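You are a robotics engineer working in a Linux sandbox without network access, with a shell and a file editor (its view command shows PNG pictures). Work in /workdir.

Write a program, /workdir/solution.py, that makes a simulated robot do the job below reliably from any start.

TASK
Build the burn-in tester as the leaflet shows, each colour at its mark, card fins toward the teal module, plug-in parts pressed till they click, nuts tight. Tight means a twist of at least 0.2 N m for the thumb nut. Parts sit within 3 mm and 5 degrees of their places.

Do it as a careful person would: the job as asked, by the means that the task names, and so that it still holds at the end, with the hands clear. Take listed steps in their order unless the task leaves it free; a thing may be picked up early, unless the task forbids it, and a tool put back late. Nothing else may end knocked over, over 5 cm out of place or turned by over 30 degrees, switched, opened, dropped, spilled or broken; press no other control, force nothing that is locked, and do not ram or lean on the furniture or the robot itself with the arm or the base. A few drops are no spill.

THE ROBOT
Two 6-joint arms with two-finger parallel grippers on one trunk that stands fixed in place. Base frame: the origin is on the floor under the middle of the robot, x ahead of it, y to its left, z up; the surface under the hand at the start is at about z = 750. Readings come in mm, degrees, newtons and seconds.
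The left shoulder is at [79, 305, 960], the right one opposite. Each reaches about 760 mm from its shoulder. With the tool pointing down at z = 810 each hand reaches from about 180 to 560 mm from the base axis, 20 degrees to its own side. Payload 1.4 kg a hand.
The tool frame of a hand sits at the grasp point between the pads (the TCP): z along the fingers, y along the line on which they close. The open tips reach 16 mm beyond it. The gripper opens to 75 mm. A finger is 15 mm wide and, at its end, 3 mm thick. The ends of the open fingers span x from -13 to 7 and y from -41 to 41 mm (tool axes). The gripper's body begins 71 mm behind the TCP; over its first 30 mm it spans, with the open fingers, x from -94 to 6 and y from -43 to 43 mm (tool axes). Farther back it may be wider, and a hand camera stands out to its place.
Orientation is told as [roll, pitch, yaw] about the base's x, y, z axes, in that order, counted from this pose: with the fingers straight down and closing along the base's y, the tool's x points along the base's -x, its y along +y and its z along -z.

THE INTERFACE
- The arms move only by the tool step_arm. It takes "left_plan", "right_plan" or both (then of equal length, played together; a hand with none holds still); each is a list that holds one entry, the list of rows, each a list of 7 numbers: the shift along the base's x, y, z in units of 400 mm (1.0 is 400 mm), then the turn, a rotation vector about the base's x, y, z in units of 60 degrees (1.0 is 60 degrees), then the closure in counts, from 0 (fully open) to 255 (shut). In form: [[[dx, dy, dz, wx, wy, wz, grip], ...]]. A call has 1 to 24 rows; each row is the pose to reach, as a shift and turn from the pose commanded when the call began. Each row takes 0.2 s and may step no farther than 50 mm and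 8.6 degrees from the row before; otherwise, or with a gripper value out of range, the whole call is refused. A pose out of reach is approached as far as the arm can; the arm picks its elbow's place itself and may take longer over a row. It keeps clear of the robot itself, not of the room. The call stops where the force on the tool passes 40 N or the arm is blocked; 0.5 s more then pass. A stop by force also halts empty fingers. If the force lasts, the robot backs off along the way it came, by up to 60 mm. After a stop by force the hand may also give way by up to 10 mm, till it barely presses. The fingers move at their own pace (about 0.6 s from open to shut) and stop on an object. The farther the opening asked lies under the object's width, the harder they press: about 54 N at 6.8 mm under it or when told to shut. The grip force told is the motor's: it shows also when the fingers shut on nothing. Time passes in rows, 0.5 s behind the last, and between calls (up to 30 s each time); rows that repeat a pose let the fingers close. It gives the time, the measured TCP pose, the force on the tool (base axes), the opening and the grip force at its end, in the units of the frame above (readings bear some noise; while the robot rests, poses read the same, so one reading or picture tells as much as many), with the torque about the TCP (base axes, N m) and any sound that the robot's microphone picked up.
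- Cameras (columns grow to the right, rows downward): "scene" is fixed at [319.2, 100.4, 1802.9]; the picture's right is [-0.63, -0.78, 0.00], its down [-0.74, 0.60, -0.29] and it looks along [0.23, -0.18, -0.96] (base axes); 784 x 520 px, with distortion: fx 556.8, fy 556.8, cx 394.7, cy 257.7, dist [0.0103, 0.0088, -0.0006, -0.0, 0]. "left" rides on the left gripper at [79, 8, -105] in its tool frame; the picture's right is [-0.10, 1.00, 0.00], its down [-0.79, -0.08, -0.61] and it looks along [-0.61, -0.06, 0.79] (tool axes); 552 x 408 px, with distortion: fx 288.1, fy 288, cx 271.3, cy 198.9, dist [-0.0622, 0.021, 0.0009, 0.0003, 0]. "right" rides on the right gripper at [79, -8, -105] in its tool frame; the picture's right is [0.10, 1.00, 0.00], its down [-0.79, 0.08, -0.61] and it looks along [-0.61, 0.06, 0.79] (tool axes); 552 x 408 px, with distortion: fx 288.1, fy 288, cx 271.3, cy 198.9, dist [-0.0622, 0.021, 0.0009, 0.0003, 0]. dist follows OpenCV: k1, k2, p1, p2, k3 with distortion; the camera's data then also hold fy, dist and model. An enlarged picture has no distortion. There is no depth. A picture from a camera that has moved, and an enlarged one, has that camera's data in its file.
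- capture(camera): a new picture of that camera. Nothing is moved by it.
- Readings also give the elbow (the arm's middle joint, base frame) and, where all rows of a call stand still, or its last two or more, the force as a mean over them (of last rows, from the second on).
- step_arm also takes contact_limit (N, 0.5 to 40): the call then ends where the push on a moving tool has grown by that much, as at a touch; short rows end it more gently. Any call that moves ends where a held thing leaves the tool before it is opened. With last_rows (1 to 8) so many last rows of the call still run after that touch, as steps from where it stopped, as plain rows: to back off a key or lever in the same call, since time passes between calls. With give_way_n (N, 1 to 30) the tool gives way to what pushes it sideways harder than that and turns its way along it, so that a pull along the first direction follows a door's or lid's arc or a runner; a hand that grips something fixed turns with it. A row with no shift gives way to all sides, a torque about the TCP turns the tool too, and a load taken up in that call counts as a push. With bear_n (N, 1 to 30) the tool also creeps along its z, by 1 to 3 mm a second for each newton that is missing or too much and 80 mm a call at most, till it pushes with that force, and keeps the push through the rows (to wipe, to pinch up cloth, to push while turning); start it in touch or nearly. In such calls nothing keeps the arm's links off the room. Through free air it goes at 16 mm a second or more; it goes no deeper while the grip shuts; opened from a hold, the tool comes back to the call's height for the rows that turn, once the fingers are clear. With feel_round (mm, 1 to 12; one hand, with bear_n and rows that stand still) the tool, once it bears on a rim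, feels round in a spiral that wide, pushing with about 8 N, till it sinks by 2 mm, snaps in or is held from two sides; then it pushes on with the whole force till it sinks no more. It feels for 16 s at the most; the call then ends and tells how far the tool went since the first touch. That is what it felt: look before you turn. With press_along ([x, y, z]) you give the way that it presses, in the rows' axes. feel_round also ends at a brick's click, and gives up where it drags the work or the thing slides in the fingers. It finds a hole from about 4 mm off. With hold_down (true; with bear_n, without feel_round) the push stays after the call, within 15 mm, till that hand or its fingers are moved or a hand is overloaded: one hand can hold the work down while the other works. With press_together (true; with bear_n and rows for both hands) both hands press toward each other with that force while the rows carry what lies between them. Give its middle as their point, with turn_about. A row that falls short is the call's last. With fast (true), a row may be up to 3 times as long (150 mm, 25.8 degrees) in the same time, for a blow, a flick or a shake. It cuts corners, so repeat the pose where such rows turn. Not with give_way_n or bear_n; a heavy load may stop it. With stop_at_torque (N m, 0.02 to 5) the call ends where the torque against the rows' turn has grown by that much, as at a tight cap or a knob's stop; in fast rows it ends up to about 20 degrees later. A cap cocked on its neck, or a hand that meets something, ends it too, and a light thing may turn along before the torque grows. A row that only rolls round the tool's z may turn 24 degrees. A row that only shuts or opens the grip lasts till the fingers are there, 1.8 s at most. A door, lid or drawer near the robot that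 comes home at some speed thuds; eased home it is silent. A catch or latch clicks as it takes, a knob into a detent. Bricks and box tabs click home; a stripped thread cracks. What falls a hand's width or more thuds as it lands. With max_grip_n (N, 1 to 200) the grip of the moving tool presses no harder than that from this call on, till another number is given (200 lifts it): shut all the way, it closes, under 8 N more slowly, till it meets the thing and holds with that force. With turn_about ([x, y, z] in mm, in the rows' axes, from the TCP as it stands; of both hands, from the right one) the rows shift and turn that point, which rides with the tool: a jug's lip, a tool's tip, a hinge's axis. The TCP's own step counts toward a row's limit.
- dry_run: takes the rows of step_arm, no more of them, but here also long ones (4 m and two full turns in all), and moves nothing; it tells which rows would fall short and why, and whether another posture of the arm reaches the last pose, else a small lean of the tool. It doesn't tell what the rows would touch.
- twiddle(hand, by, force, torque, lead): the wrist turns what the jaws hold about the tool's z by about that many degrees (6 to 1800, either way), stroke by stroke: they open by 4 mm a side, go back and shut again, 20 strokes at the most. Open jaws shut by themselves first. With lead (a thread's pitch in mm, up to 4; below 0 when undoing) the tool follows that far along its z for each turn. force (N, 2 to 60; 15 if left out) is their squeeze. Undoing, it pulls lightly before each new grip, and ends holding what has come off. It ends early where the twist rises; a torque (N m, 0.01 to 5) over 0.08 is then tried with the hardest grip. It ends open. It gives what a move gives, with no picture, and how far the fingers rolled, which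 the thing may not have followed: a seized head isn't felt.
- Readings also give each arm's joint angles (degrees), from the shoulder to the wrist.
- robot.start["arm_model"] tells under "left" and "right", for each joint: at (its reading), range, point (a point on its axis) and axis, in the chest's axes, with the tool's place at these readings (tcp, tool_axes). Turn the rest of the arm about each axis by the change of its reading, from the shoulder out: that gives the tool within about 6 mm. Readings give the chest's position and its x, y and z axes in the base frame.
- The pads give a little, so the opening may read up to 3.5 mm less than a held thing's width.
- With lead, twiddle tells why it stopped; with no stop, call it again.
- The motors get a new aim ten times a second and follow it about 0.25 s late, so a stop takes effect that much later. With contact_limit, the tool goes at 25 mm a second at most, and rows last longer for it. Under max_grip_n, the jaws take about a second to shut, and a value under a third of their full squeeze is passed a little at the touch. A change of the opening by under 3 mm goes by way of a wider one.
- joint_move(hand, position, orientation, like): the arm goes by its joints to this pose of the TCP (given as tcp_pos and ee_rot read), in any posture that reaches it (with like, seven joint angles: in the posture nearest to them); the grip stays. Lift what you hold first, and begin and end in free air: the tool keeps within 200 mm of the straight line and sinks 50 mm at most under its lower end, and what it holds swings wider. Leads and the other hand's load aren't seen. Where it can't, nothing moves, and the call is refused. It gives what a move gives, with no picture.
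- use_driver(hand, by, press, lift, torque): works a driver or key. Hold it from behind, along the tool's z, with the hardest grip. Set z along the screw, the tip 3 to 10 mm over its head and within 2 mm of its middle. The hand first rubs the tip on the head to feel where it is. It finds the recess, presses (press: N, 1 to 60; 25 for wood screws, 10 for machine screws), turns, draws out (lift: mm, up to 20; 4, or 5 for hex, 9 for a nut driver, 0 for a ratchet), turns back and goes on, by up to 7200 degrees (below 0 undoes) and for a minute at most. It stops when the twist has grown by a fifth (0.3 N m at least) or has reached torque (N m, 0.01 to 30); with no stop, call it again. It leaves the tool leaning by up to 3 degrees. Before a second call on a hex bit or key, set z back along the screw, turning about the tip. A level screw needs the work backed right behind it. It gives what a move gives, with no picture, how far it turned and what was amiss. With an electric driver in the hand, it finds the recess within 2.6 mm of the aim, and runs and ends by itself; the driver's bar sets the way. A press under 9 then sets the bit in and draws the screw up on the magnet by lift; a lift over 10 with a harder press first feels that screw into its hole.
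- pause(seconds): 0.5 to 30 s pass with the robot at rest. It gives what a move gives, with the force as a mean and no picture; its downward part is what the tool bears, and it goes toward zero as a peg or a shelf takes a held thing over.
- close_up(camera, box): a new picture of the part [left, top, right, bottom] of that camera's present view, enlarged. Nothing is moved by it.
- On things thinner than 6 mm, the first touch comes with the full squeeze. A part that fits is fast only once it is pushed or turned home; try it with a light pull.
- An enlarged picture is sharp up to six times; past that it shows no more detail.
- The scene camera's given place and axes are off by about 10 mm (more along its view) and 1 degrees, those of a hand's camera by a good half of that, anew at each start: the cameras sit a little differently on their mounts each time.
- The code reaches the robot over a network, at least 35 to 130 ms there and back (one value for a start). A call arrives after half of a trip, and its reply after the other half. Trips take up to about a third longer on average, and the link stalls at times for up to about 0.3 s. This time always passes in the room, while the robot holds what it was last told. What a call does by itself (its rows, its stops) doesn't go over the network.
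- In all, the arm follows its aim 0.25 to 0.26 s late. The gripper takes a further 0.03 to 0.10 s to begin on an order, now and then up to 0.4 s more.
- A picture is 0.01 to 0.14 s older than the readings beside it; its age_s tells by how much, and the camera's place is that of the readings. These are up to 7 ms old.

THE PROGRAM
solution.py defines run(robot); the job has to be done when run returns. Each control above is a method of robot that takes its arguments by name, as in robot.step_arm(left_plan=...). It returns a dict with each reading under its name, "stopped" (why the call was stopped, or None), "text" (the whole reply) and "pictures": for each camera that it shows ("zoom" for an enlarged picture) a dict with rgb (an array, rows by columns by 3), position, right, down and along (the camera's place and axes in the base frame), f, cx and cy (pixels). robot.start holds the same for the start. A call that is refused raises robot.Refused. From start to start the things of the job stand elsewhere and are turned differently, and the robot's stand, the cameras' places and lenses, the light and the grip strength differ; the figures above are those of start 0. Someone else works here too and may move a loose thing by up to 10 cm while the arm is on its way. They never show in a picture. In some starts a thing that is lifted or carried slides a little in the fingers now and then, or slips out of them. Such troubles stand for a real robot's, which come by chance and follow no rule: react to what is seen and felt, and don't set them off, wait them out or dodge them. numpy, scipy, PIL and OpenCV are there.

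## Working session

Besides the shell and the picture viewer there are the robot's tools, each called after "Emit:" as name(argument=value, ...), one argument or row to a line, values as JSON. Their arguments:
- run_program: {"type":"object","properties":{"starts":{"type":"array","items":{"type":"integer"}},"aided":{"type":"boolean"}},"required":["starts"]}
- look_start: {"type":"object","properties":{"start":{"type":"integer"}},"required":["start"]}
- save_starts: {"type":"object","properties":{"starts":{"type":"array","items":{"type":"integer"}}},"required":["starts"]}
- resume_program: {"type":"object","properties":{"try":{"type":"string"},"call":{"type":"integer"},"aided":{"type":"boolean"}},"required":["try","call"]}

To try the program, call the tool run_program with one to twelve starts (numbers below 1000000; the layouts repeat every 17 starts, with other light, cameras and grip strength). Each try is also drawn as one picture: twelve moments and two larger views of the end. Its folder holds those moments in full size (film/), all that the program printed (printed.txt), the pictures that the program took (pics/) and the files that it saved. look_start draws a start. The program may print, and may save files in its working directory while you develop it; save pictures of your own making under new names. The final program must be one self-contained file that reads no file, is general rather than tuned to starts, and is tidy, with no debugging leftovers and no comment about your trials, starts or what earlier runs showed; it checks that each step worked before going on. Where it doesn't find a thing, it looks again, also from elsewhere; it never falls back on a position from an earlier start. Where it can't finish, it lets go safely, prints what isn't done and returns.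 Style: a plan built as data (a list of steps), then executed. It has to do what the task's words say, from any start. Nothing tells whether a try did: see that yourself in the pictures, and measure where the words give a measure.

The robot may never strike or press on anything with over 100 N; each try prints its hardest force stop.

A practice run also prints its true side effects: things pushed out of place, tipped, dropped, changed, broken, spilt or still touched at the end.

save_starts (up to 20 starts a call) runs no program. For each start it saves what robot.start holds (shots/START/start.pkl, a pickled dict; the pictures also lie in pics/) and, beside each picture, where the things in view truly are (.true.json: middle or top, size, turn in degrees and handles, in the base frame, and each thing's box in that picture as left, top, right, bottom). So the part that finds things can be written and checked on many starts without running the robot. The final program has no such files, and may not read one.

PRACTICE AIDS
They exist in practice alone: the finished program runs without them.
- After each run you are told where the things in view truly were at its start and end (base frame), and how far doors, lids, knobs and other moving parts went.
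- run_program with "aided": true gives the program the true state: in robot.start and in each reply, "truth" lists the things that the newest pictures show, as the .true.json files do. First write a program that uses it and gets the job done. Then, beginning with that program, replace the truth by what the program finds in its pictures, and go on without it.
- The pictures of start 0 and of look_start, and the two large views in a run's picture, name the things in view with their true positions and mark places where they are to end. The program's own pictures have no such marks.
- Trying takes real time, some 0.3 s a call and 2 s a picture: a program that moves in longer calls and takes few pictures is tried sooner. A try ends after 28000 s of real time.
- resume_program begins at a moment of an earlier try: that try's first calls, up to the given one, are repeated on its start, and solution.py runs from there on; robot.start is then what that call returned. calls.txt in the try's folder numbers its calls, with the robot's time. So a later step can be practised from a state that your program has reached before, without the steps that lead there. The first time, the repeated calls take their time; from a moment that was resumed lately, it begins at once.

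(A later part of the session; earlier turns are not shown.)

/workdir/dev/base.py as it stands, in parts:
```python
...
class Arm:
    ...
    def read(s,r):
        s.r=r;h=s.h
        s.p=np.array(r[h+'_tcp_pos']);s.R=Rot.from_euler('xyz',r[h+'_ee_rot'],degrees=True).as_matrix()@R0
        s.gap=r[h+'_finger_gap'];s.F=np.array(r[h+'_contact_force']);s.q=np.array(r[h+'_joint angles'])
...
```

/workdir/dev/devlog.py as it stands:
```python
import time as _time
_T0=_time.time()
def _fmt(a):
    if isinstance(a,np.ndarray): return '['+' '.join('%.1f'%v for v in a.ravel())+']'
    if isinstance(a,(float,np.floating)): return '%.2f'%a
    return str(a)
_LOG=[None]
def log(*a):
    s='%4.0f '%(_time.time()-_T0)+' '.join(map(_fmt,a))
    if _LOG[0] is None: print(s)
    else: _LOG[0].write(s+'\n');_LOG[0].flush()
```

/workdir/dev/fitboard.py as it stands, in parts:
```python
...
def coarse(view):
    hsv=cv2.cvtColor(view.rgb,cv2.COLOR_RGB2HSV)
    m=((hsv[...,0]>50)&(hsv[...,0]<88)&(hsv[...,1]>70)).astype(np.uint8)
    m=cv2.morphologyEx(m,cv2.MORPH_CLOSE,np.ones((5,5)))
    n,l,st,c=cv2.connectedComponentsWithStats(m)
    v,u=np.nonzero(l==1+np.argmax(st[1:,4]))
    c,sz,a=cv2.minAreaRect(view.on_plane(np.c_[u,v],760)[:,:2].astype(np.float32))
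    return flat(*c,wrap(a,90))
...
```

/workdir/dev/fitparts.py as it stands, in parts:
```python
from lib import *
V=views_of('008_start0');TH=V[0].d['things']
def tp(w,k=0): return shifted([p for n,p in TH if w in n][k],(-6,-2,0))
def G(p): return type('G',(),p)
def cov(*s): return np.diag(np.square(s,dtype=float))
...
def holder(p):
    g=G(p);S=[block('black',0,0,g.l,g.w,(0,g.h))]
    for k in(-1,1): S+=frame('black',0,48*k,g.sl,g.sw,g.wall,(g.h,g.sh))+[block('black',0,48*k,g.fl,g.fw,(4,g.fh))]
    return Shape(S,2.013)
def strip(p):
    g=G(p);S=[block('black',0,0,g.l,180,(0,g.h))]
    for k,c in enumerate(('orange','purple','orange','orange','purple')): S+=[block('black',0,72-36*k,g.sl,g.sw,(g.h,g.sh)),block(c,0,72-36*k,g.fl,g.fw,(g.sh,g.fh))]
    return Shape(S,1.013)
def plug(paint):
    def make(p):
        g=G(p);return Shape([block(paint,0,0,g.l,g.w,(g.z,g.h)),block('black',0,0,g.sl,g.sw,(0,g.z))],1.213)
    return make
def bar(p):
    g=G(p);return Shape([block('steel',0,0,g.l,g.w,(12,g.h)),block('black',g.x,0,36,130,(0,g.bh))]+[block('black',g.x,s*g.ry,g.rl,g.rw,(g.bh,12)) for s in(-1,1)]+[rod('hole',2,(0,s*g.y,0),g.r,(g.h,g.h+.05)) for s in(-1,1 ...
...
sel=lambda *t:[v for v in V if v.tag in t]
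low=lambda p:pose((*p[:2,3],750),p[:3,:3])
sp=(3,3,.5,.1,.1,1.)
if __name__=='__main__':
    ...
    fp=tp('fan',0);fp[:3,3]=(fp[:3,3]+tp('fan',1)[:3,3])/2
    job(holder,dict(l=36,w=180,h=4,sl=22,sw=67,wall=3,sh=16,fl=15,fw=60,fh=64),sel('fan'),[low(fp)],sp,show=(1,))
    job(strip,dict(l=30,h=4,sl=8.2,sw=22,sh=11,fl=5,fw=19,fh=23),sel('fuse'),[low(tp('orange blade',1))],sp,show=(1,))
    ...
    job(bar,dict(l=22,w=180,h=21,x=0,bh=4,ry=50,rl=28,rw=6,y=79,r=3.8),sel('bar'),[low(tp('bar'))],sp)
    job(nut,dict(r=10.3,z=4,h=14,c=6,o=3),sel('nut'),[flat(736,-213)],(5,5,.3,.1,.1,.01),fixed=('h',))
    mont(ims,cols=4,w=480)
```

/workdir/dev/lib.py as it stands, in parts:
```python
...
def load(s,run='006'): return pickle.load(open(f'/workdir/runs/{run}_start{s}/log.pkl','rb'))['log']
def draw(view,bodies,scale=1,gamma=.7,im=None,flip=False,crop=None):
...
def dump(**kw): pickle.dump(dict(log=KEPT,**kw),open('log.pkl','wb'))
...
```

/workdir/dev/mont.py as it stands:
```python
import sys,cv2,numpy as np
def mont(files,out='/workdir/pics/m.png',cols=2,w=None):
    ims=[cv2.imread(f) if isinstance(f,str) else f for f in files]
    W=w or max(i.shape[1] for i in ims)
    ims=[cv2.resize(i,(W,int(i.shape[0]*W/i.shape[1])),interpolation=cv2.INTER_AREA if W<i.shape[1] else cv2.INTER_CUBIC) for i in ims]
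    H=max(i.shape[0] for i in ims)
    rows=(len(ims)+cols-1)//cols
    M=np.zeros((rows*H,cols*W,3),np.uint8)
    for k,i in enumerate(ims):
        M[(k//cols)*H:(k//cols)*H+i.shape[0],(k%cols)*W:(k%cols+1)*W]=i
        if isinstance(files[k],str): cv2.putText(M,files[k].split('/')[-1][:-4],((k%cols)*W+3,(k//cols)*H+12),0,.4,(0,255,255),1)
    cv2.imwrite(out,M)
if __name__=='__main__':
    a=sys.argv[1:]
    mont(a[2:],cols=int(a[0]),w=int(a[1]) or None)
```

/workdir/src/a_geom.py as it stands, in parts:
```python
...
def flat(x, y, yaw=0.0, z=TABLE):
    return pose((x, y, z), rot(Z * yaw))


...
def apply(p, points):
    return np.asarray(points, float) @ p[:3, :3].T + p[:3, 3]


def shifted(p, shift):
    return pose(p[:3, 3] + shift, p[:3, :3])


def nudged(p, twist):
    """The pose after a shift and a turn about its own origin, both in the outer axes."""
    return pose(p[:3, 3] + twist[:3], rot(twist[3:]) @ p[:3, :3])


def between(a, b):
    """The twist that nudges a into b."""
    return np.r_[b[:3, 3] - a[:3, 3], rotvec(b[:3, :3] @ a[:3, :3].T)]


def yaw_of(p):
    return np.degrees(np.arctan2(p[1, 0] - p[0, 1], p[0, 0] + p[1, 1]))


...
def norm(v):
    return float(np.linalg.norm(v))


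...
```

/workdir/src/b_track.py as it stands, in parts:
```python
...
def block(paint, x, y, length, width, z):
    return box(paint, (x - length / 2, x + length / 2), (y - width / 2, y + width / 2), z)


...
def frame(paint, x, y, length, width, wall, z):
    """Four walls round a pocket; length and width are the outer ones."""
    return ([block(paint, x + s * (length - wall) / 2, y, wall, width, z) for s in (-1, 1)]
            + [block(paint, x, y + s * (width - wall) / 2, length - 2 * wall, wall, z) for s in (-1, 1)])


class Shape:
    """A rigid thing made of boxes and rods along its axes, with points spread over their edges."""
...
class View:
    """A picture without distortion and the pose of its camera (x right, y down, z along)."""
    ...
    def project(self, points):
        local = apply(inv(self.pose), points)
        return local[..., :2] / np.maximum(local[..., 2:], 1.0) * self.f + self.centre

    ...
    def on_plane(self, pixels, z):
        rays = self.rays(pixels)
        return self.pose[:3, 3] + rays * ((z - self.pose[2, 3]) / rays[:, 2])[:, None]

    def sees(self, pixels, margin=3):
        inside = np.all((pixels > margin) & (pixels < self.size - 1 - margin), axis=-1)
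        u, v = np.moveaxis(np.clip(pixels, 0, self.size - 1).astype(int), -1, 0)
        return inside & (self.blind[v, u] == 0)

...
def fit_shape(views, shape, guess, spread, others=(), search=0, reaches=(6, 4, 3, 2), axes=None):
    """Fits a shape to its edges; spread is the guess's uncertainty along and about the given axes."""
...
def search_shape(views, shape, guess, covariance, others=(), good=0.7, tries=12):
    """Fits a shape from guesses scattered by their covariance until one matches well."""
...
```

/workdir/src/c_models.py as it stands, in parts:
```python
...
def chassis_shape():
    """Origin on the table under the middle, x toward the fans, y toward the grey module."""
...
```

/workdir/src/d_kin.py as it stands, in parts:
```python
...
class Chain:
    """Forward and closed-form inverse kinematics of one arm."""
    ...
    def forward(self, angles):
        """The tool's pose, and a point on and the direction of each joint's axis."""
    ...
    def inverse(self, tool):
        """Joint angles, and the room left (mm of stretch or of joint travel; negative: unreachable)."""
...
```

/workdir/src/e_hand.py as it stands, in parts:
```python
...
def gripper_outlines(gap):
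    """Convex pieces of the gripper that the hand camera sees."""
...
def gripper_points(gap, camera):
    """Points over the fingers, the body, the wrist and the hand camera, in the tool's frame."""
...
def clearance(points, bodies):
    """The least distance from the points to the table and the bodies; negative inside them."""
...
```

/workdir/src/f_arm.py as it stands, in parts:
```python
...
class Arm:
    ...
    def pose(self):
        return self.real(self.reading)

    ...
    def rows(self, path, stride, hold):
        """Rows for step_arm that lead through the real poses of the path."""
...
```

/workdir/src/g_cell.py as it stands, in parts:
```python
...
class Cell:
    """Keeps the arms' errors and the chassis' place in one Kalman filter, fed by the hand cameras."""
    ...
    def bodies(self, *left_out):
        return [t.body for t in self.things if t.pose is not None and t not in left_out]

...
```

```bash
cd /workdir/dev && cat > cal4.py <<'E'
from lib import *
from scipy.optimize import least_squares
import json
out=pickle.load(open('cal1.pkl','rb'))
FM={(0,'right'):[-1.32,-0.98,1.06],(0,'left'):[-6.79,0.63,1.94],(8,'right'):[0.25,1.45,0.97],(8,'left'):[-6.33,3.47,6.47],(11,'right'):[-12.21,-1.18,3.85],(11,'left'):[11.64,-4.14,-15.71]}
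def grav(ch,q):
    T,P,A=ch.forward(q)
    coms=[(P[1]+P[2])/2,(P[2]+P[3])/2,P[3],apply(T,[-44,0,-100])];m=[1.2,1.0,.4,.9];first=[1,2,3,5]
    return np.array([sum(mm*9.81e-3*np.cross(c-P[j],-Z)@A[j] for c,mm,f in zip(coms,m,first) if j<=f) for j in range(6)])
# true chassis place from the scene camera, corrected with the true places of the parts
for (s,h),d in out.items():
    ch=Chain(d['model'],np.array([0,0,960.]));rows=d['rows']
    for r in rows: r['q']=ch.inverse(r['T'])[0];r['g']=grav(ch,r['q'])
    G=np.array([r['g'] for r in rows]);Q=np.array([r['q'] for r in rows])
    if h=='right' and s==0: print(G.mean(0),G.std(0),Q.mean(0),Q.std(0))
    if s==11 and h=='left': continue
    def res(x,mode):
        B=nudged(d['B'],np.r_[x[0],x[1],x[2],0,0,x[3]]);M=nudged(np.eye(4),x[4:10]);o=[]
        for r in rows:
            dq=x[10:16]+(mode in(1,3))*x[16:22]*r['g']+(mode>1)*x[23:29]*(r['q']-Q.mean(0))/50
            T=ch.forward(r['q']+dq)[0]@inv(ch.forward(r['q'])[0])@r['T']
            c=inv(r['fit'])@r['cam'];c[:3,3]*=1.005;true=B@c
            tt=true@inv(r['cam'])@r['T']@inv(M)
            o.append(between(T,tt)*[1,1,1,4,4,4])
        return np.r_[np.ravel(o),(B[0,3]-623)*(s==0),(B[1,3]+50)*(s==0),x[2]*2,x[:4]/[30,30,30,3],(x[4:7]+FM[s,h])/2,x[7:10]/1,x[10:16]/10,x[16:22]/1,x[22]/10,x[23:]/2]
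    for mode in(0,1,2):
        o=least_squares(res,np.zeros(29),args=(mode,));e=o.fun[:6*len(rows)].reshape(-1,6)/[1,1,1,4,4,4]
        print(s,h,mode,'rms',e.std(0),'B',(o.x[:3]+d['B'][:3,3]).round(0),'+F',(o.x[4:7]+FM[s,h]).round(1),'dq',o.x[10:16].round(1),*(['g',o.x[16:22]] if mode==1 else ['lin',o.x[23:]] if mode else []))
E
python3 cal4.py
```

```text
[ 0.   10.01  4.85  0.45 -0.09  0.  ] [0.   0.64 0.12 0.15 0.19 0.  ] [25.9  43.84 65.33 48.61 99.93 20.73] [ 8.74  7.16 13.61 13.01 20.49 39.63]
0 right 0 rms [0.55 0.95 0.95 0.08 0.08 0.12] B [620. -51. 750.] +F [-1.1  1.  -0.8] dq [ 0.1  1.2 -0.9  2.1  1.  -2.1]
0 right 1 rms [0.53 0.96 0.81 0.08 0.11 0.12] B [621. -51. 750.] +F [-1.4  1.  -1. ] dq [ 0.1  2.4 -1.8  2.1  0.9 -2.1] g [-0.   -0.09  0.08  0.25 -0.1  -0.  ]
0 right 2 rms [0.55 0.91 0.71 0.08 0.13 0.13] B [622. -51. 750.] +F [-0.4  0.8 -2. ] dq [ 0.1  2.  -2.   2.4  1.  -2.3] lin [-0.69  0.08  0.56  0.28  0.03 -0.16]
0 left 0 rms [0.74 0.98 0.63 0.09 0.07 0.13] B [621. -49. 750.] +F [-2.  -0.5  0.1] dq [-0.1  1.2 -0.9  2.   1.  -2.5]
0 left 1 rms [0.72 0.99 0.47 0.09 0.06 0.13] B [621. -49. 750.] +F [-1.7 -0.4 -0. ] dq [-0.1  2.5  0.7  1.8  1.  -2.5] g [ 0.   -0.1  -0.38  0.66 -0.34 -0.  ]
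0 left 2 rms [0.63 0.86 0.48 0.09 0.08 0.12] B [622. -50. 750.] +F [-0.1 -0.3 -2.1] dq [-0.1  2.1 -2.   1.9  1.1 -2.6] lin [-0.89 -0.04  0.48  0.23  0.49 -0.41]
8 right 0 rms [0.5  1.11 0.98 0.14 0.09 0.17] B [ 571. -100.  750.] +F [ 0.   1.  -1.2] dq [-0.7 -0.   0.8  0.  -1.5 -1.5]
8 right 1 rms [0.54 1.11 0.93 0.14 0.09 0.17] B [ 571. -100.  750.] +F [ 0.4  1.  -1. ] dq [-0.7 -0.2  2.5 -0.1 -1.5 -1.5] g [-0.    0.01 -0.34  0.25 -0.32 -0.  ]
8 right 2 rms [0.52 1.1  0.94 0.13 0.09 0.16] B [572. -99. 750.] +F [ 0.4  1.  -1.8] dq [-0.7  0.3  0.5 -0.  -1.5 -1.5] lin [-0.19  0.26  0.3   0.26  0.3  -0.09]
8 left 0 rms [0.8  0.93 1.22 0.09 0.1  0.17] B [577. -96. 750.] +F [-0.4  0.1 -1.9] dq [-0.5  0.7  0.3 -0.5  0.8 -0.3]
8 left 1 rms [0.79 0.93 1.08 0.07 0.09 0.16] B [575. -95. 750.] +F [ 0.4  0.3 -0.2] dq [-0.4 -0.9  3.9 -0.9  0.8 -0.3] g [ 0.    0.11 -0.66  1.15  0.4  -0.  ]
8 left 2 rms [0.78 0.92 0.98 0.1  0.09 0.16] B [576. -96. 750.] +F [1.1 0.2 0.9] dq [-0.4  0.6 -0.2  0.1  0.8 -0.3] lin [ 0.11  1.07  0.53 -0.24  0.05 -0.05]
11 right 0 rms [0.68 1.04 0.48 0.08 0.08 0.13] B [ 563. -104.  750.] +F [-0.1  0.6 -1.5] dq [0.2 0.  0.9 1.9 2.  0.1]
11 right 1 rms [0.64 1.04 0.47 0.08 0.09 0.13] B [ 564. -104.  750.] +F [-0.3  0.6 -1.3] dq [0.3 0.3 0.2 2.  2.  0.1] g [ 0.   -0.02  0.11  0.06  0.15  0.  ]
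11 right 2 rms [0.57 0.99 0.48 0.08 0.09 0.13] B [ 565. -103.  750.] +F [-0.1  0.6 -2.6] dq [0.2 0.5 0.4 1.9 2.  0.1] lin [-0.5  -0.26 -0.01  0.07 -0.07 -0.09]
```

```bash
cd /workdir/dev && cat > t3.py <<'E'
from fitparts import *
out=pickle.load(open('cal1.pkl','rb'));L=load(0,'007');B=flat(623,-50);W=[]
for h in('right','left'):
    ls=[l for l in L if l['tag']=='board' and l['h']==h]
    for r in out[0,h]['rows']:
        l=min(ls,key=lambda l:norm(np.array(l['pic']['position'])-r['cam'][:3,3]));v=View(l['pic'])
        cam=inv(r['T'])@r['cam'];v.pose=cam
        for p in gripper_outlines(75): cv2.fillConvexPoly(v.blind,cv2.convexHull(np.rint(v.project(p)).astype(np.int32)),1)
        v.blind=cv2.dilate(v.blind,np.ones((25,25),np.uint8));v.pose=B@inv(r['fit'])@r['cam'];W.append(v)
C=[(chassis_shape(),B)]
t0=lambda w,k=0:[p for n,p in TH if w in n][k]
fp=t0('fan',0).copy();fp[:3,3]=(fp[:3,3]+t0('fan',1)[:3,3])/2
for n,S,g in(('bar',bar(dict(l=22,w=180,h=21,x=0,bh=4,ry=50,rl=33,rw=6,y=79,r=3.5)),low(t0('bar'))),('teal',plug('teal')(dict(l=52,w=30,z=6,h=26,sl=40,sw=20)),t0('network')),
   ('grey',plug('grey')(dict(l=52,w=30,z=6,h=26,sl=40,sw=20)),t0('power')),('relay',plug('blue')(dict(l=21,w=28,z=5.5,h=33.5,sl=14,sw=20)),t0('relay')),
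   ('fans',holder(dict(l=42,w=176,h=4,sl=22,sw=67,wall=3,sh=15,fl=15,fw=60,fh=64)),low(fp)),('strip',strip(dict(l=30,h=4,sl=8.5,sw=23,sh=11,fl=5,fw=19,fh=23)),low(t0('orange blade',1)))):
    vs=[v for v in W if v.sees(v.project(apply(g,S.middle)),20)]
    if not vs: continue
    f=fit_shape(vs[:16],S,g,(5,5,5,.3,.3,1),C,reaches=(8,6,4,3,2,2));print(n,len(vs),'%.2f'%f.share,between(g,f.pose))
v=sel('stud')[0];C=chassis_shape();f=search_shape([v],C,flat(431.9,-49,.5),cov(2,2,2,.3,.3,.3));ims=[draw(v,[(C,f.pose)],flip=True)]
for v in sel('slot'): f=search_shape([v],C,flat(431.9,-49,.5),cov(2,2,2,.3,.3,.3));ims+=[draw(v,[(C,f.pose)],flip=True)]
v=sel('card')[0];f=search_shape([v],C,flat(431.9,-49,.5),cov(2,2,2,.3,.3,.3));ims+=[draw(v,[(C,f.pose)],flip=True)]
mont(ims,cols=3)
E
python3 t3.py
```

```text
bar 22 0.87 [ 0.98 -0.01 -3.85  0.08  0.04 -0.06]
teal 41 0.75 [-0.09  0.39 -3.9  -0.07 -0.04  0.37]
grey 45 0.59 [-3.57  5.23 -2.12  0.09  0.   -0.74]
relay 43 0.81 [ 2.46 -2.93 -5.62 -0.07  0.02 -0.64]
fans 8 0.94 [ 0.31 -0.05 -3.14  0.   -0.03 -0.41]
strip 7 0.92 [ 0.82  0.26 -2.75  0.11 -0.    0.13]
```

View /workdir/pics/m.png

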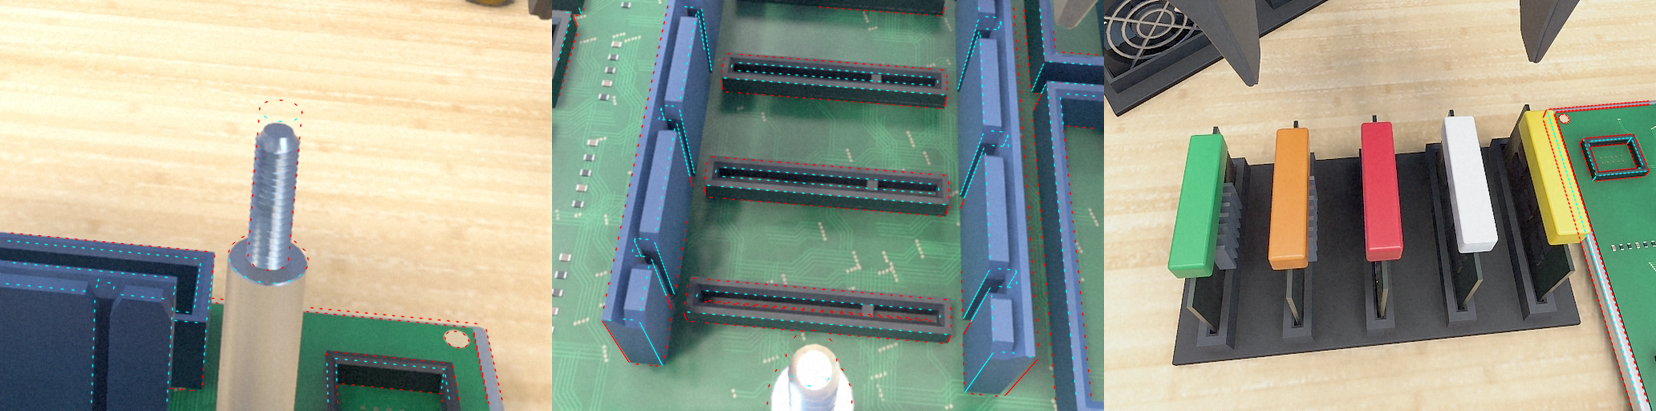

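```bash
cd /workdir/dev && python3 - <<'E'
s=open('fitparts.py').read()
s=s.replace("TH=V[0].d['things']","TH=V[0].d['things']\nfor v in V: v.pose[2,3]+=4")
s=s.replace("(-6,-2,0)","(-8,-2,0)").replace("r=10.3,z=4,h=14,c=6","r=12.5,z=4,h=14,c=7").replace("fixed=('h',)","fixed=('h','c','z')")
s=s.replace("l=36,w=180,h=4,sl=22,sw=67,wall=3,sh=16","l=42,w=176,h=4,sl=22,sw=67,wall=3,sh=15").replace("sp=(3,3,.5,.1,.1,1.)","sp=(3,3,1.5,.2,.2,1.)").replace("fixed=())","fixed=('l',))").replace("fixed=('l',)):","fixed=()):")
s=s.replace("sel('fan'),[low(fp)],sp,","sel('fan'),[low(fp)],sp,fixed=('fl','fw','fh'),")
open('fitparts.py','w').write(s)
E
python3 fitparts.py; python3 - <<'E'
from lib import *
v=View(load(0)[4]['pic']);g=v.rgb.astype(int);m=((g[...,2]<90)&(g[...,0]>g[...,2]+40)&(g[...,0]<190)).astype(np.uint8)
n,l,st,c=cv2.connectedComponentsWithStats(m)
for k in np.argsort(-st[:,4])[1:3]: print(st[k],st[k,2]*norm(v.on_plane(c[k],764)[0]-v.pose[:3,3])/v.f)
E
```

```text
rms [0.59 0.7  0.66 0.44]
{'l': 79.97, 'w': 171.53, 'h': 4.37, 'sl': 70.1, 'sw': 9.93, 'wall': 2.98, 'sh': 24.05}
[[3.6, -0.1, 2.9, -7.2], [0.2, 0.1, 0.1, 0.0], [-0.0, -0.1, 0.0, 0.0]]
[463.57 168.04   3.61   0.18  -0.02  -0.62]
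rms [0.26 0.32 0.32 0.37 0.32]
{'hl': 47.52, 'hw': 11.65, 'h0': 51.81, 'h1': 62.98, 'l': 66.08, 'top': 52.38, 'f0': -12.64, 'f1': 13.01, 'fw': 6.97, 'z0': 19.11, 'z1': 42.46}
[[-0.3, -0.0, 0.1, -0.2, 0.8], [2.8, 2.2, 3.0, 2.5, 3.4], [-0.0, -0.0, 0.0, -0.0, 0.0]]
[array([  1.03, -59.02,   0.09,   2.59,  -0.  ,   0.03]), array([  1.9 , -60.72,   0.35,   2.03,  -0.02,   0.24]), array([  0.52, -57.  ,   0.48,   2.77,   0.  ,   0.07]), array([  2.41, -59.61,   0.16,   2.32,  -0.01,   0.24]), array([ -0.24, -56.98,   1.24,   3.18,   0.01,  -0.25])]
rms [0.32 0.37 0.29]
{'l': 44.82, 'w': 175.28, 'h': 3.31, 'sl': 24.0, 'sw': 64.0, 'wall': 2.73, 'sh': 14.65, 'fl': 15, 'fw': 60, 'fh': 64}
[[-0.2, 0.8, 1.2], [0.3, 0.4, 0.1], [-0.1, -0.1, 0.0]]
rms [0.35 0.38 0.32]
{'l': 29.79, 'h': 3.5, 'sl': 8.62, 'sw': 23.07, 'sh': 11.19, 'fl': 5.14, 'fw': 18.73, 'fh': 23.06}
[[-0.2, -0.2, -0.3], [-0.1, -0.3, -0.0], [0.0, 0.0, 0.1]]
rms [0.38 0.36]
{'l': 52.0, 'w': 29.84, 'z': 5.44, 'h': 25.16, 'sl': 42.19, 'sw': 18.75}
[[1.0, -0.3], [-0.0, -0.0], [-0.1, -0.2]]
rms [0.43 0.44]
{'l': 20.63, 'w': 27.31, 'z': 4.99, 'h': 32.62, 'sl': 14.02, 'sw': 19.99}
[[0.8, 0.3], [-0.0, 0.1], [-0.1, -0.1]]
rms [0.21 0.22]
{'l': 22.55, 'w': 180.04, 'h': 20.35, 'x': 0.18, 'bh': 3.07, 'ry': 50.52, 'rl': 27.55, 'rw': 5.69, 'y': 78.91, 'r': 3.42}
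[[1.6, 1.3], [-0.1, -0.1], [-0.0, -0.0]]
rms [0.57]
{'r': 12.75, 'z': 4, 'h': 14, 'c': 7, 'o': 3.18}
[[-0.0], [-0.0], [-0.0]]
[ 393  216   51   53 1950] 27.754063947138707
[ 205  299   50   52 1720] 26.864823604091367
```

View /workdir/pics/m.png

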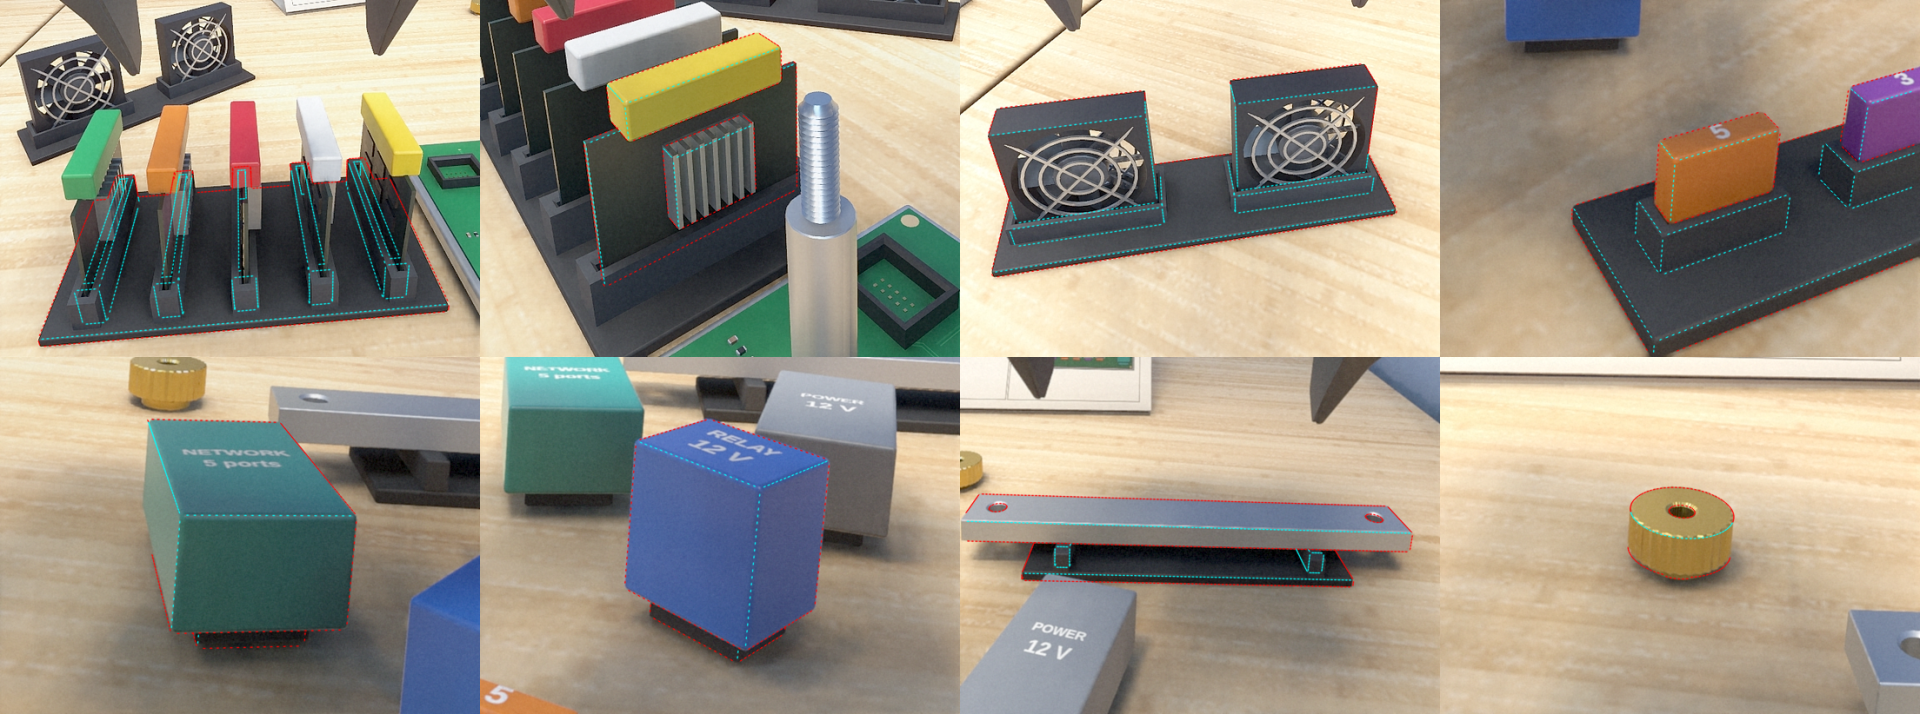

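```bash
cd /workdir
cat > src/c_models.py <<'E'


# ---------------------------------------------------------------- the kit

PCB, POST_TOP, STUD_TOP = 13.6, 79.6, 99.0
ROW = 26.0 * np.arange(2, -3, -1)
POSTS = ((12.0, 79.0), (12.0, -79.0))
CARD_PAINTS = ('red', 'yellow', 'green', 'white', 'orange')
FUSE_PAINTS = ('purple', 'orange', 'orange', 'purple', 'orange')
MODULE_PAINTS = ('grey', 'teal')


def chassis_shape(cards=CARD_PAINTS, fuses=FUSE_PAINTS, modules=MODULE_PAINTS):
    """Origin on the table under the middle, x toward the fan sockets; the marks run from +y to -y."""
    film = (PCB, PCB + 0.05)
    solids = [block('steel', 0, 0, 177, 258, (4, 13)), block('pcb', 0, 0, 172.6, 252, (13, PCB))]
    solids += [box('navy', x, (-64, 64), (PCB, 46.75)) for x in ((-24.7, -21.7), (46.3, 49.3))]
    for side, (x, y), mark in zip((1, -1), POSTS, modules):
        solids += [rod('gold', 2, (end, side * 122, 0), 2.5, film) for end in (-82, 82)]
        solids += frame('black', 58, side * 106, 19, 25, 1.8, (PCB, 19.3))
        solids += frame('black', -45, side * 106, 45, 25, 2, (PCB, 19.1))
        solids += frame('navy', 71, side * 36, 22.2, 66.8, 2.7, (PCB, 29.5))
        solids += [rod('post', 2, (x, y, 0), 5.5, (PCB, POST_TOP)), rod('steel', 2, (x, y, 0), 2.8, (POST_TOP, STUD_TOP)),
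                   block(mark, -74.5, side * 106, 6, 24, film)]
    for tooth in zip([*(ROW + 1.5), -64], [64, *(ROW - 1.5)]):
        solids += [box('navy', x, tooth, (PCB, 48.3)) for x in ((-21.7, -18), (42.3, 46.3))]
    for y, card, fuse in zip(ROW, cards, fuses):
        solids += frame('black', 12, y, 53.3, 6.5, 2.2, (PCB, 20.7)) + frame('black', -57.7, y, 8.2, 22.1, 2.6, (PCB, 21.2))
        solids += [rod(card, 0, (0, y, 34.5), 6, (-24.75, -24.7)), block(fuse, -65.5, y, 6, 16, film)]
    return Shape(solids)


def module_shape(paint):
    return Shape([block(paint, 0, 0, 52, 29.9, (5.5, 25.5)), block('black', 0, 0, 40, 20, (0, 5.5))], 1.5)


def relay_shape():
    return Shape([block('blue', 0, 0, 21, 27.9, (5.5, 33.5)), block('black', 0, 0, 14.2, 20.2, (0, 5.5))], 1.2)


def fan_shape():
    return Shape([block('black', 0, 0, 15, 60, (0, 60))], 1.5)


def card_shape(paint):
    """The fins stand out toward -y."""
    return Shape([block(paint, 0, 0, 47.6, 11.7, (52.7, 64)), block('card', 0, 0, 66, 1.6, (7.5, 53.3)),
                  block('card', 0, 0, 48, 1.6, (0, 7.5)), box('grey', (-13, 13), (-7, -0.8), (20, 43.4))], 1.5)


def fuse_shape(paint):
    return Shape([block(paint, 0, 0, 5.1, 18.8, (7.2, 19))] + [block('steel', 0, y, 0.8, 5.2, (0, 7.2)) for y in (-4.7, 4.7)], 0.8)


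def bar_shape():
    return Shape([block('steel', 0, 0, 22, 180, (0, 9))] + [rod('hole', 2, (0, y, 0), 3.4, (9, 9.05)) for _, y in POSTS], 1.5)


def nut_shape():
    return Shape([rod('brass', 2, (0, 0, 0), 12.8, (4, 14)), rod('brass', 2, (0, 0, 0), 7, (0, 4)),
                  rod('hole', 2, (0, 0, 0), 3.2, (14, 14.05))], 1.0)


def rack_shape():
    return Shape([block('black', 0, 0, 80, 170, (0, 4))]
                 + [s for k in range(-2, 3) for s in frame('black', 0, 32 * k, 73.4, 9, 3, (4, 20))])


def fan_tray_shape():
    return Shape([block('black', 0, 0, 44, 176, (0, 4))] + [s for y in (-48, 48) for s in frame('black', 0, y, 22, 67, 2.7, (4, 15))])


def fuse_strip_shape():
    return Shape([block('black', 0, 0, 30, 180, (0, 3.7))] + [block('black', 0, 36 * k, 8.6, 23, (3.7, 11.2)) for k in range(-2, 3)], 1.5)


def bar_rest_shape():
    return Shape([block('black', 0, 0, 36, 130, (0, 4))] + [block('black', 0, y, 28, 6, (4, 12)) for y in (-50, 50)])


class Thing:
    """A rigid thing and where it is believed to be."""

    def __init__(self, name, shape, place):
        self.name, self.shape, self.pose = name, shape, place

    @property
    def body(self):
        return self.shape, self.pose

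    def corners(self):
        return apply(self.pose, self.shape.corners)
E
cd dev && cat > st1.py <<'E'
from lib import *
import json
from fitboard import coarse
C=chassis_shape();rows={};OUT={}
for s in range(17):
    st=pickle.load(open(f'../shots/{s}/start.pkl','rb'));v=View(st['pictures']['scene']);T=json.load(open(f'../shots/{s}/pics/000_scene.true.json'))['things']
    f=search_shape([v],C,coarse(v),np.diag(np.square([8,8,8,.7,.7,1.5])),good=.7)
    # correct the camera with the true boxes
    P=np.array([t['centre'] for t in T]);U=np.array([[(t['box'][0]+t['box'][2])/2,(t['box'][1]+t['box'][3])/2] for t in T])
    from scipy.optimize import least_squares
    p0=v.pose.copy();seen=inv(p0)@f.pose
    def res(x):
        v.pose=nudged(p0,x);B=v.pose@seen
        return np.r_[(v.project(P)-U).ravel(),x/[8,8,12,1,1,1],(B[2,3]-750)/3]
    o=least_squares(res,np.zeros(6),loss='soft_l1');res(o.x);B=v.pose@seen
    hsv=cv2.cvtColor(v.rgb,cv2.COLOR_RGB2HSV)
    def at(P): u=np.rint(v.project(P)).astype(int);return hsv[np.clip(u[...,1],0,519),np.clip(u[...,0],0,783)]
    G=np.mgrid[350:750:20,-500:350:20].reshape(2,-1).T;w=at(np.c_[G,0*G[:,0]+750]);rows.setdefault('wood',[]).append(np.median(w,0))
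    for t in T:
        p=flat(*t['centre'][:2],t['yaw']+90,t['foot_top_z'][1]);n=t['name']
        d=[(0,-2,0),(0,2,0)] if 'fuse' in n else [(-8,0,0),(8,0,0),(12,0,0)] if 'card' in n else [(0,-20,0),(0,20,0)] if 'fan' in n or 'bar' in n else [(-7,7,0),(7,-7,0),(-7,-7,0)] if 'relay' in n else [(-17,0,0),(17,0,0)]
        rows.setdefault(n,[]).append(np.median(at(apply(p,d)),0))
    gx,gy=np.mgrid[600:800:1.,-400:50:1.];h=at(np.stack([gx,gy,gx*0+762],-1)).astype(float);W=np.median(w,0)
    m=cv2.blur(((h[...,0]>14)&(h[...,0]<32)&(h[...,1]>W[1]+45)&(h[...,2]<W[2]*.85)).astype(np.float32),(19,19));nuts=[]
    for k in range(2):
        m2=cv2.GaussianBlur(m,(0,0),4);i,j=np.unravel_index(m2.argmax(),m.shape);nuts.append((gx[i,j],gy[i,j]));rows.setdefault('nut',[]).append(np.median(h[i-8:i+8,j-8:j+8].reshape(-1,3),0));cv2.circle(m,(int(j),int(i)),22,0,-1)
    OUT[s]=dict(things=T,chassis=flat(*B[:2,3],yaw_of(B)),nuts=nuts,camera=v.pose)
    print(s,'%.2f'%f.share,B[:3,3].round(),np.array(nuts).tolist(),[round(np.hypot(x-60,y+300)) for x,y in nuts])
for n,r in rows.items(): print('%22s'%n,np.percentile(r,[0,10,50,90,100],axis=0).T.astype(int).tolist())
pickle.dump(OUT,open('layouts.pkl','wb'))
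E
python3 st1.py
```

```text
0 0.78 [626. -51. 743.] [[742.0, -209.0], [767.0, -101.0]] [688, 734]Traceback (most recent call last):
  File "/workdir/dev/st1.py", line 9, in <module>
    P=np.array([t['centre'] for t in T]);U=np.array([[(t['box'][0]+t['box'][2])/2,(t['box'][1]+t['box'][3])/2] for t in T])
                                                       ~^^^^^^^
KeyError: 'box'
```

```bash
cd /workdir/dev && sed -i "s/P=np.array(\[t\['centre'\] for t in T\]);U=\(.*\) for t in T\])/P=np.array([t['centre'] for t in T if 'box' in t]);U=\1 for t in T if 'box' in t])/" st1.py && python3 st1.py
```

```text
0 0.78 [626. -51. 743.] [[742.0, -209.0], [767.0, -101.0]] [688, 734]
1 0.84 [576. -53. 737.] [[728.0, -148.0], [701.0, -76.0]] [685, 679]
2 0.76 [575. -52. 744.] [[689.0, -219.0], [730.0, -165.0]] [634, 683]
3 0.90 [ 575. -102.  744.] [[769.0, -224.0], [709.0, -315.0]] [713, 649]
4 0.81 [576. -52. 737.] [[720.0, -114.0], [727.0, -193.0]] [686, 676]
5 0.80 [577. -53. 734.] [[751.0, -226.0], [720.0, -128.0]] [695, 682]
6 0.80 [576. -51. 736.] [[703.0, -209.0], [701.0, -67.0]] [649, 682]
7 0.77 [577. -53. 740.] [[740.0, -178.0], [695.0, -187.0]] [691, 645]
8 0.79 [577. -99. 737.] [[687.0, -285.0], [732.0, -195.0]] [627, 680]
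9 0.77 [ 576. -101.  738.] [[709.0, -234.0], [712.0, -278.0]] [652, 652]
10 0.78 [ 575. -102.  742.] [[697.0, -213.0], [705.0, -271.0]] [643, 646]
11 0.88 [ 576. -103.  744.] [[718.0, -248.0], [709.0, -306.0]] [660, 649]
12 0.79 [ 575. -103.  739.] [[680.0, -276.0], [709.0, -230.0]] [620, 653]
13 0.75 [ 575. -100.  740.] [[720.0, -232.0], [720.0, -146.0]] [663, 678]
14 0.84 [ 576. -102.  738.] [[708.0, -147.0], [723.0, -282.0]] [666, 663]
15 0.78 [ 576. -102.  742.] [[692.0, -231.0], [720.0, -185.0]] [636, 670]
16 0.79 [575. -97. 734.] [[691.0, -235.0], [713.0, -156.0]] [634, 669]
                  wood [[18, 18, 20, 23, 26], [51, 58, 69, 80, 87], [164, 183, 206, 237, 238]]
         retaining bar [[106, 109, 110, 113, 114], [19, 25, 39, 52, 56], [118, 130, 160, 187, 208]]
         fan cartridge [[0, 31, 121, 163, 177], [5, 10, 20, 30, 40], [50, 58, 83, 95, 106]]
         plug-in relay [[111, 111, 112, 112, 114], [141, 156, 172, 183, 193], [125, 144, 165, 202, 223]]
          power module [[102, 107, 109, 113, 114], [20, 21, 38, 48, 53], [115, 115, 145, 162, 167]]
        network module [[88, 88, 89, 92, 93], [136, 159, 169, 185, 197], [130, 142, 167, 186, 196]]
     red computer card [[176, 176, 178, 179, 179], [95, 99, 121, 174, 187], [205, 215, 251, 254, 255]]
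  yellow computer card [[25, 27, 30, 31, 32], [51, 71, 93, 153, 159], [212, 226, 254, 255, 255]]
   green computer card [[65, 65, 68, 70, 73], [86, 89, 108, 140, 178], [162, 172, 219, 238, 254]]
   white computer card [[0, 0, 90, 124, 150], [0, 0, 3, 10, 13], [221, 232, 254, 255, 255]]
  orange computer card [[14, 14, 16, 17, 19], [77, 92, 121, 166, 169], [209, 225, 252, 255, 255]]
     purple blade fuse [[5, 129, 136, 140, 142], [9, 63, 107, 122, 129], [71, 99, 154, 196, 220]]
     orange blade fuse [[9, 10, 11, 12, 14], [91, 115, 137, 148, 178], [114, 154, 203, 230, 247]]
                   nut [[18, 19, 21, 22, 23], [130, 136, 143, 156, 175], [82, 100, 133, 148, 185]]
```

```bash
cd /workdir && cat > src/h_parts.py <<'E'


# ---------------------------------------------------------------- the parts and their seats

class Part(Thing):
    """A part to be fitted.

    grips: (yaw of the closing line from the part's y, height of the pads' middle, width, spare opening, cost)
    entry: how far above its seat the part first meets the chassis
    turns: the turns about its upright axis under which it is the same
    """

    def __init__(self, name, kind, shape, grips, entry, turns=(0,), holder=None):
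        super().__init__(name, shape, None)
        self.kind, self.grips, self.entry, self.turns, self.holder = kind, grips, entry, turns, holder
        self.paint = PAINTS[shape.paint[0]]
        self.seat = None


def make_kit():
    """The holders and the parts."""
    rack, tray = Thing('card rack', rack_shape(), None), Thing('fan tray', fan_tray_shape(), None)
    strip, rest = Thing('fuse strip', fuse_strip_shape(), None), Thing('bar rest', bar_rest_shape(), None)
    parts = [Part(paint + ' module', 'module', module_shape(paint), [(0, 16, 30, 16, 0), (90, 16, 52, 14, 12)], 5.5)
             for paint in MODULE_PAINTS]
    for _ in range(2):
        parts += [Part('relay', 'relay', relay_shape(), [(0, 22, 28, 16, 0), (90, 22, 21, 16, 0)], 5.5),
                  Part('fan', 'fan', fan_shape(), [(0, 50, 60, 13, 0), (90, 50, 15, 16, 0)], 16, holder=tray),
                  Part('thumb nut', 'nut', nut_shape(), [(0, 12, 26, 14, 0)], 10.4, range(0, 180, 15))]
    parts += [Part(paint + ' card', 'card', card_shape(paint), [(0, 58, 11.7, 12, 0), (90, 62.5, 47.6, 12, 40)], 27.2, holder=rack)
              for paint in CARD_PAINTS]
    parts += [Part(paint + ' fuse', 'fuse', fuse_shape(paint), [(90, 17, 5.1, 12, 0), (0, 17, 18.8, 10, 25)], 7.5, holder=strip)
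              for paint in FUSE_PAINTS]
    parts.append(Part('retaining bar', 'bar', bar_shape(), [(90, 8, 22, 16, 0)], 19.4, holder=rest))
    return [rack, tray, strip, rest], parts


def seats_for(cards, fuses, modules):
    """Kind, colour and pose in the chassis' frame of every seat, in the leaflet's order."""
    seats = [('module', paint, (-45, y, PCB)) for paint, y in zip(modules, (106, -106))]
    seats += [('relay', 'blue', (58, y, PCB)) for y in (106, -106)] + [('fan', 'black', (71, y, PCB)) for y in (-36, 36)]
    seats += [('card', paint, (12, y, PCB)) for paint, y in zip(cards, ROW)][::-1]
    seats += [('fuse', paint, (-57.7, y, PCB + 0.4)) for paint, y in zip(fuses, ROW)]
    seats += [('bar', 'steel', (12, 0, POST_TOP))] + [('nut', 'brass', (*post, POST_TOP + 9)) for post in POSTS]
    return [(kind, paint, pose(place)) for kind, paint, place in seats]
E
cat > src/i_plan.py <<'E'


# ---------------------------------------------------------------- choosing grasps

PAD = np.array([-1.0, 0.0, 8.0])
STANDOFF = 55.0
TILTS = (0, 6, 12, 18, 24, 30, 35, 40, 44, 48, 51, 54)


class Grasp:
    """A pose of the tool in the part's frame."""

    def __init__(self, arm, grip, turn, tilt, cant=0.0):
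        yaw, height, self.width, spare, self.cost = grip
        axes = rot(Z * (yaw + turn)) @ rot(X * cant) @ aim(0, tilt)
        self.arm, self.tilt, self.cant = arm, tilt, cant
        self.opening = min(OPEN, self.width + spare + abs(cant) / 4)
        self.pose = pose(Z * height - axes @ PAD, axes)
        self.cost += 0.5 * abs(tilt - 12) + abs(cant)


def grasps_of(part, arms, tilts=TILTS, cants=(0,)):
    return [Grasp(arm, grip, turn + flip, tilt, cant) for arm in arms for grip in part.grips for turn in part.turns
            for flip in (0, 180) for tilt in tilts for cant in cants]


def reach_cost(arm, tool, lift):
    """How hard it is for the arm to get to the tool's pose and away from it; infinite if it can't."""
    room = arm.room(tool)
    if room < 5 or min(arm.room(shifted(tool, Z * lift)), arm.room(tool @ pose(-Z * STANDOFF))) < 3:
        return np.inf
    return max(0.0, 35 - room) ** 2 / 25


def crowding_cost(arm, tool, opening, bodies, least=0.3):
    """How near the gripper comes to other things there and on its way there; infinite if it hits them."""
    points = gripper_points(opening, arm.camera)
    tips = points[:, 2] > -12
    near = clearance(apply(tool, points[tips]), bodies)
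    far = min(clearance(apply(tool, points[~tips]), bodies) if near > least else 0,
              clearance(apply(tool @ pose(-Z * STANDOFF), points), bodies) if near > least else 0)
    return np.inf if near <= least or far < 2 else 3 * max(0.0, 2.5 - near) + 2 * max(0.0, 10 - far)


def best_grasp(grasps, stations, bodies):
    """The cheapest grasp that works at every station: (pose of the part, lift, spare opening or None)."""
    ranked = []
    for grasp in grasps:
        cost = grasp.cost
        for place, lift, _ in stations:
            cost += reach_cost(grasp.arm, place @ grasp.pose, lift) if cost < np.inf else 0
        if cost < np.inf:
            ranked.append((cost, grasp))
    best, lowest = None, np.inf
    for cost, grasp in sorted(ranked, key=lambda pair: pair[0]):
        if cost >= lowest:
            break
        for place, _, spare in stations:
            opening = grasp.opening if spare is None else grasp.width + spare
            cost += crowding_cost(grasp.arm, place @ grasp.pose, opening, bodies) if cost < lowest else 0
        if cost < lowest:
            best, lowest = grasp, cost
    return best, lowest
E
cd dev && cat > feas.py <<'E'
from lib import *
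LAY=pickle.load(open('/workdir/dev/layouts.pkl','rb'))
def world(s):
    st=pickle.load(open(f'/workdir/shots/{s}/start.pkl','rb'))
    class R: start=st
    c=Cell(R);H,P=make_kit();L=LAY[s];c.chassis.pose=L['chassis'];c.holders,c.parts=H,P;c.things+=H+P
    name={'retaining bar':'retaining bar','fan cartridge':'fan','plug-in relay':'relay','power module':'grey module','network module':'teal module'}
    for t in L['things']:
        n=name.get(t['name']) or t['name'].split()[0]+' '+t['name'].split()[-1]
        q=[p for p in P if p.name==n and p.pose is None]
        if q: q[0].pose=flat(*t['centre'][:2],t['yaw']+90,t['foot_top_z'][0])
    for p,n in zip([p for p in P if p.kind=='nut'],L['nuts']): p.pose=flat(*n)
    K=lambda k:[p for p in P if p.kind==k and p.pose is not None]
    def mid(ps): return flat(*np.mean([p.pose[:2,3] for p in ps],0),yaw_of(ps[0].pose))
    H[0].pose=mid(K('card'));H[1].pose=mid(K('fan'));H[3].pose=mid(K('bar'));H[2].pose=mid([p for p in K('fuse') if p.paint=='purple'])@pose((0,18,0))
    fs=[p for p in P if p.kind=='fuse']
    for k,col in enumerate(('orange','purple','orange','orange','purple')):
        p=[f for f in fs if f.paint==col][0];fs.remove(p);p.pose=H[2].pose@pose((0,72-36*k,4))
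    return c
if __name__=='__main__':
  for s in range(17):
    c=world(s);c.chassis.pose=flat(410,-40);out=[];A=list(c.arms.values());t=time.time()
    for kind,paint,seat in seats_for(CARD_PAINTS,FUSE_PAINTS,MODULE_PAINTS):
        p=[p for p in c.parts if p.kind==kind and p.paint==paint and p.seat is None][0];goal=c.chassis.pose@seat;B=c.bodies(p)
        g,cost=best_grasp(grasps_of(p,A),[(p.pose,25,None),(goal,p.entry+25,5)],B)
        f=lambda g:'%s%d/%d%s'%(g.arm.side[0],g.width,g.tilt,'c%d'%g.cant if g.cant else '')
        if g: out.append(kind[:2]+':'+f(g))
        else:
            g1,_=best_grasp(grasps_of(p,A,cants=(0,) if kind not in('bar','nut') else (0,-10,10,-20,20,-30,30)),[(p.pose,25,None)],B);g2,_=best_grasp(grasps_of(p,A),[(goal,p.entry+25,5)],B)
            out.append(kind[:2].upper()+'[%s>%s]'%(f(g1) if g1 else '??',f(g2) if g2 else '??'))
        p.seat=seat;p.pose=goal
    print(s,' '.join(out[:7]+out[11:12]+out[15:]+[o for o in out[7:11]+out[12:15] if '[' in o]),'%.0fs'%(time.time()-t))
E
python3 feas.py
```

```text
0 mo:r30/24 mo:r30/24 re:r28/24 re:r28/12 fa:l60/35 fa:l60/40 ca:l11/24 fu:r5/12 fu:r5/12 BA[??>r22/12] nu:r26/51 NU[??>r26/12] 3s
1 mo:r30/12 mo:r30/12 re:r28/24 re:r28/24 fa:l60/35 fa:l60/18 ca:l11/24 fu:r5/12 fu:r5/12 BA[r22/6c20>r22/12] nu:r26/51 nu:r26/51 2s
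2 mo:r30/12 mo:r30/18 re:r28/24 re:r28/12 fa:l60/35 fa:l15/54 ca:l11/24 fu:r5/12 fu:r5/12 BA[r22/6c20>r22/12] nu:r26/44 nu:r26/51 2s
3 mo:r30/18 mo:r30/12 re:r28/24 RE[r28/51>r28/12] fa:l60/40 FA[??>r60/18] ca:l11/24 fu:r5/12 fu:r5/12 BA[r22/6c-20>r22/12] NU[??>l26/12] nu:r26/48 4s
4 mo:r30/12 mo:r30/12 re:r28/24 re:r28/12 fa:l60/35 fa:l60/30 ca:l11/24 fu:r5/12 fu:r5/12 BA[r22/6c20>r22/12] nu:r26/51 nu:r26/51 FU[??>l5/12] 3s
5 mo:r30/12 mo:r30/12 re:r28/24 re:r28/18 fa:l60/35 fa:l15/35 ca:l11/24 fu:r5/12 fu:r5/0 BA[r22/6c-20>r22/12] nu:r26/51 nu:r26/51 2s
6 mo:r30/12 mo:r30/12 re:r28/24 re:r28/12 fa:l60/40 fa:l60/48 ca:l11/24 fu:r5/12 fu:r5/0 BA[r22/6c-20>r22/12] nu:r26/48 nu:r26/51 3s
7 mo:r30/12 mo:r30/12 re:r28/24 re:r28/12 fa:l60/35 fa:l60/35 ca:l11/24 fu:r5/12 fu:r5/12 BA[r22/6c20>r22/12] nu:r26/51 nu:r26/44 2s
8 mo:r30/12 mo:r30/12 re:r28/24 re:r28/24 fa:l60/35 fa:l60/35 ca:l11/24 fu:r5/12 fu:r5/12 BA[r22/6c-20>r22/12] nu:r26/40 nu:r26/51 2s
9 mo:r30/12 mo:r30/12 re:r28/24 re:r28/12 fa:l60/40 fa:l60/40 ca:l11/24 fu:r5/6 fu:r18/12 BA[r22/6c-20>r22/12] nu:r26/48 nu:r26/48 2s
10 mo:r30/12 mo:r30/18 RE[r28/12>l21/0] re:r28/18 FA[l60/54>r60/12] FA[??>r60/18] ca:l11/24 fu:r5/12 fu:r5/12 BA[r22/6c-20>r22/12] nu:r26/44 nu:r26/44 2s
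11 mo:r30/30 mo:r30/12 re:r28/24 re:r28/12 fa:l60/44 fa:l60/40 ca:l11/24 fu:r5/12 fu:r5/12 BA[r22/0c-20>r22/12] nu:r26/48 nu:r26/44 FU[??>l5/12] 2s
12 mo:r30/12 mo:r30/12 re:r28/24 re:r28/12 fa:l60/35 fa:l60/35 ca:l11/24 fu:r5/0 fu:r18/12 BA[r22/6c-20>r22/12] nu:r26/40 nu:r26/48 2s
13 mo:r30/12 mo:r30/18 re:r21/35 re:r28/18 fa:l60/40 fa:l60/35 ca:l11/24 fu:r5/12 fu:r5/12 BA[r22/6c-20>r22/12] nu:r26/48 nu:r26/51 2s
14 mo:r30/12 mo:r30/18 re:r28/24 re:r28/12 fa:l60/40 fa:l60/44 ca:l11/24 fu:r5/12 fu:r5/12 BA[r22/0c-20>r22/12] nu:r26/48 nu:r26/48 2s
15 mo:r30/12 mo:r30/18 re:r28/24 RE[r28/44>r28/12] fa:l60/35 fa:l60/35 ca:l11/24 fu:r5/12 fu:r5/12 BA[r22/0c-20>r22/12] nu:r26/44 nu:r26/51 2s
16 mo:r30/12 mo:r30/12 re:r28/24 re:r28/18 fa:l60/35 fa:l60/44 ca:l11/24 fu:r5/12 fu:r5/12 BA[??>r22/12] nu:r26/44 nu:r26/48 2s
```

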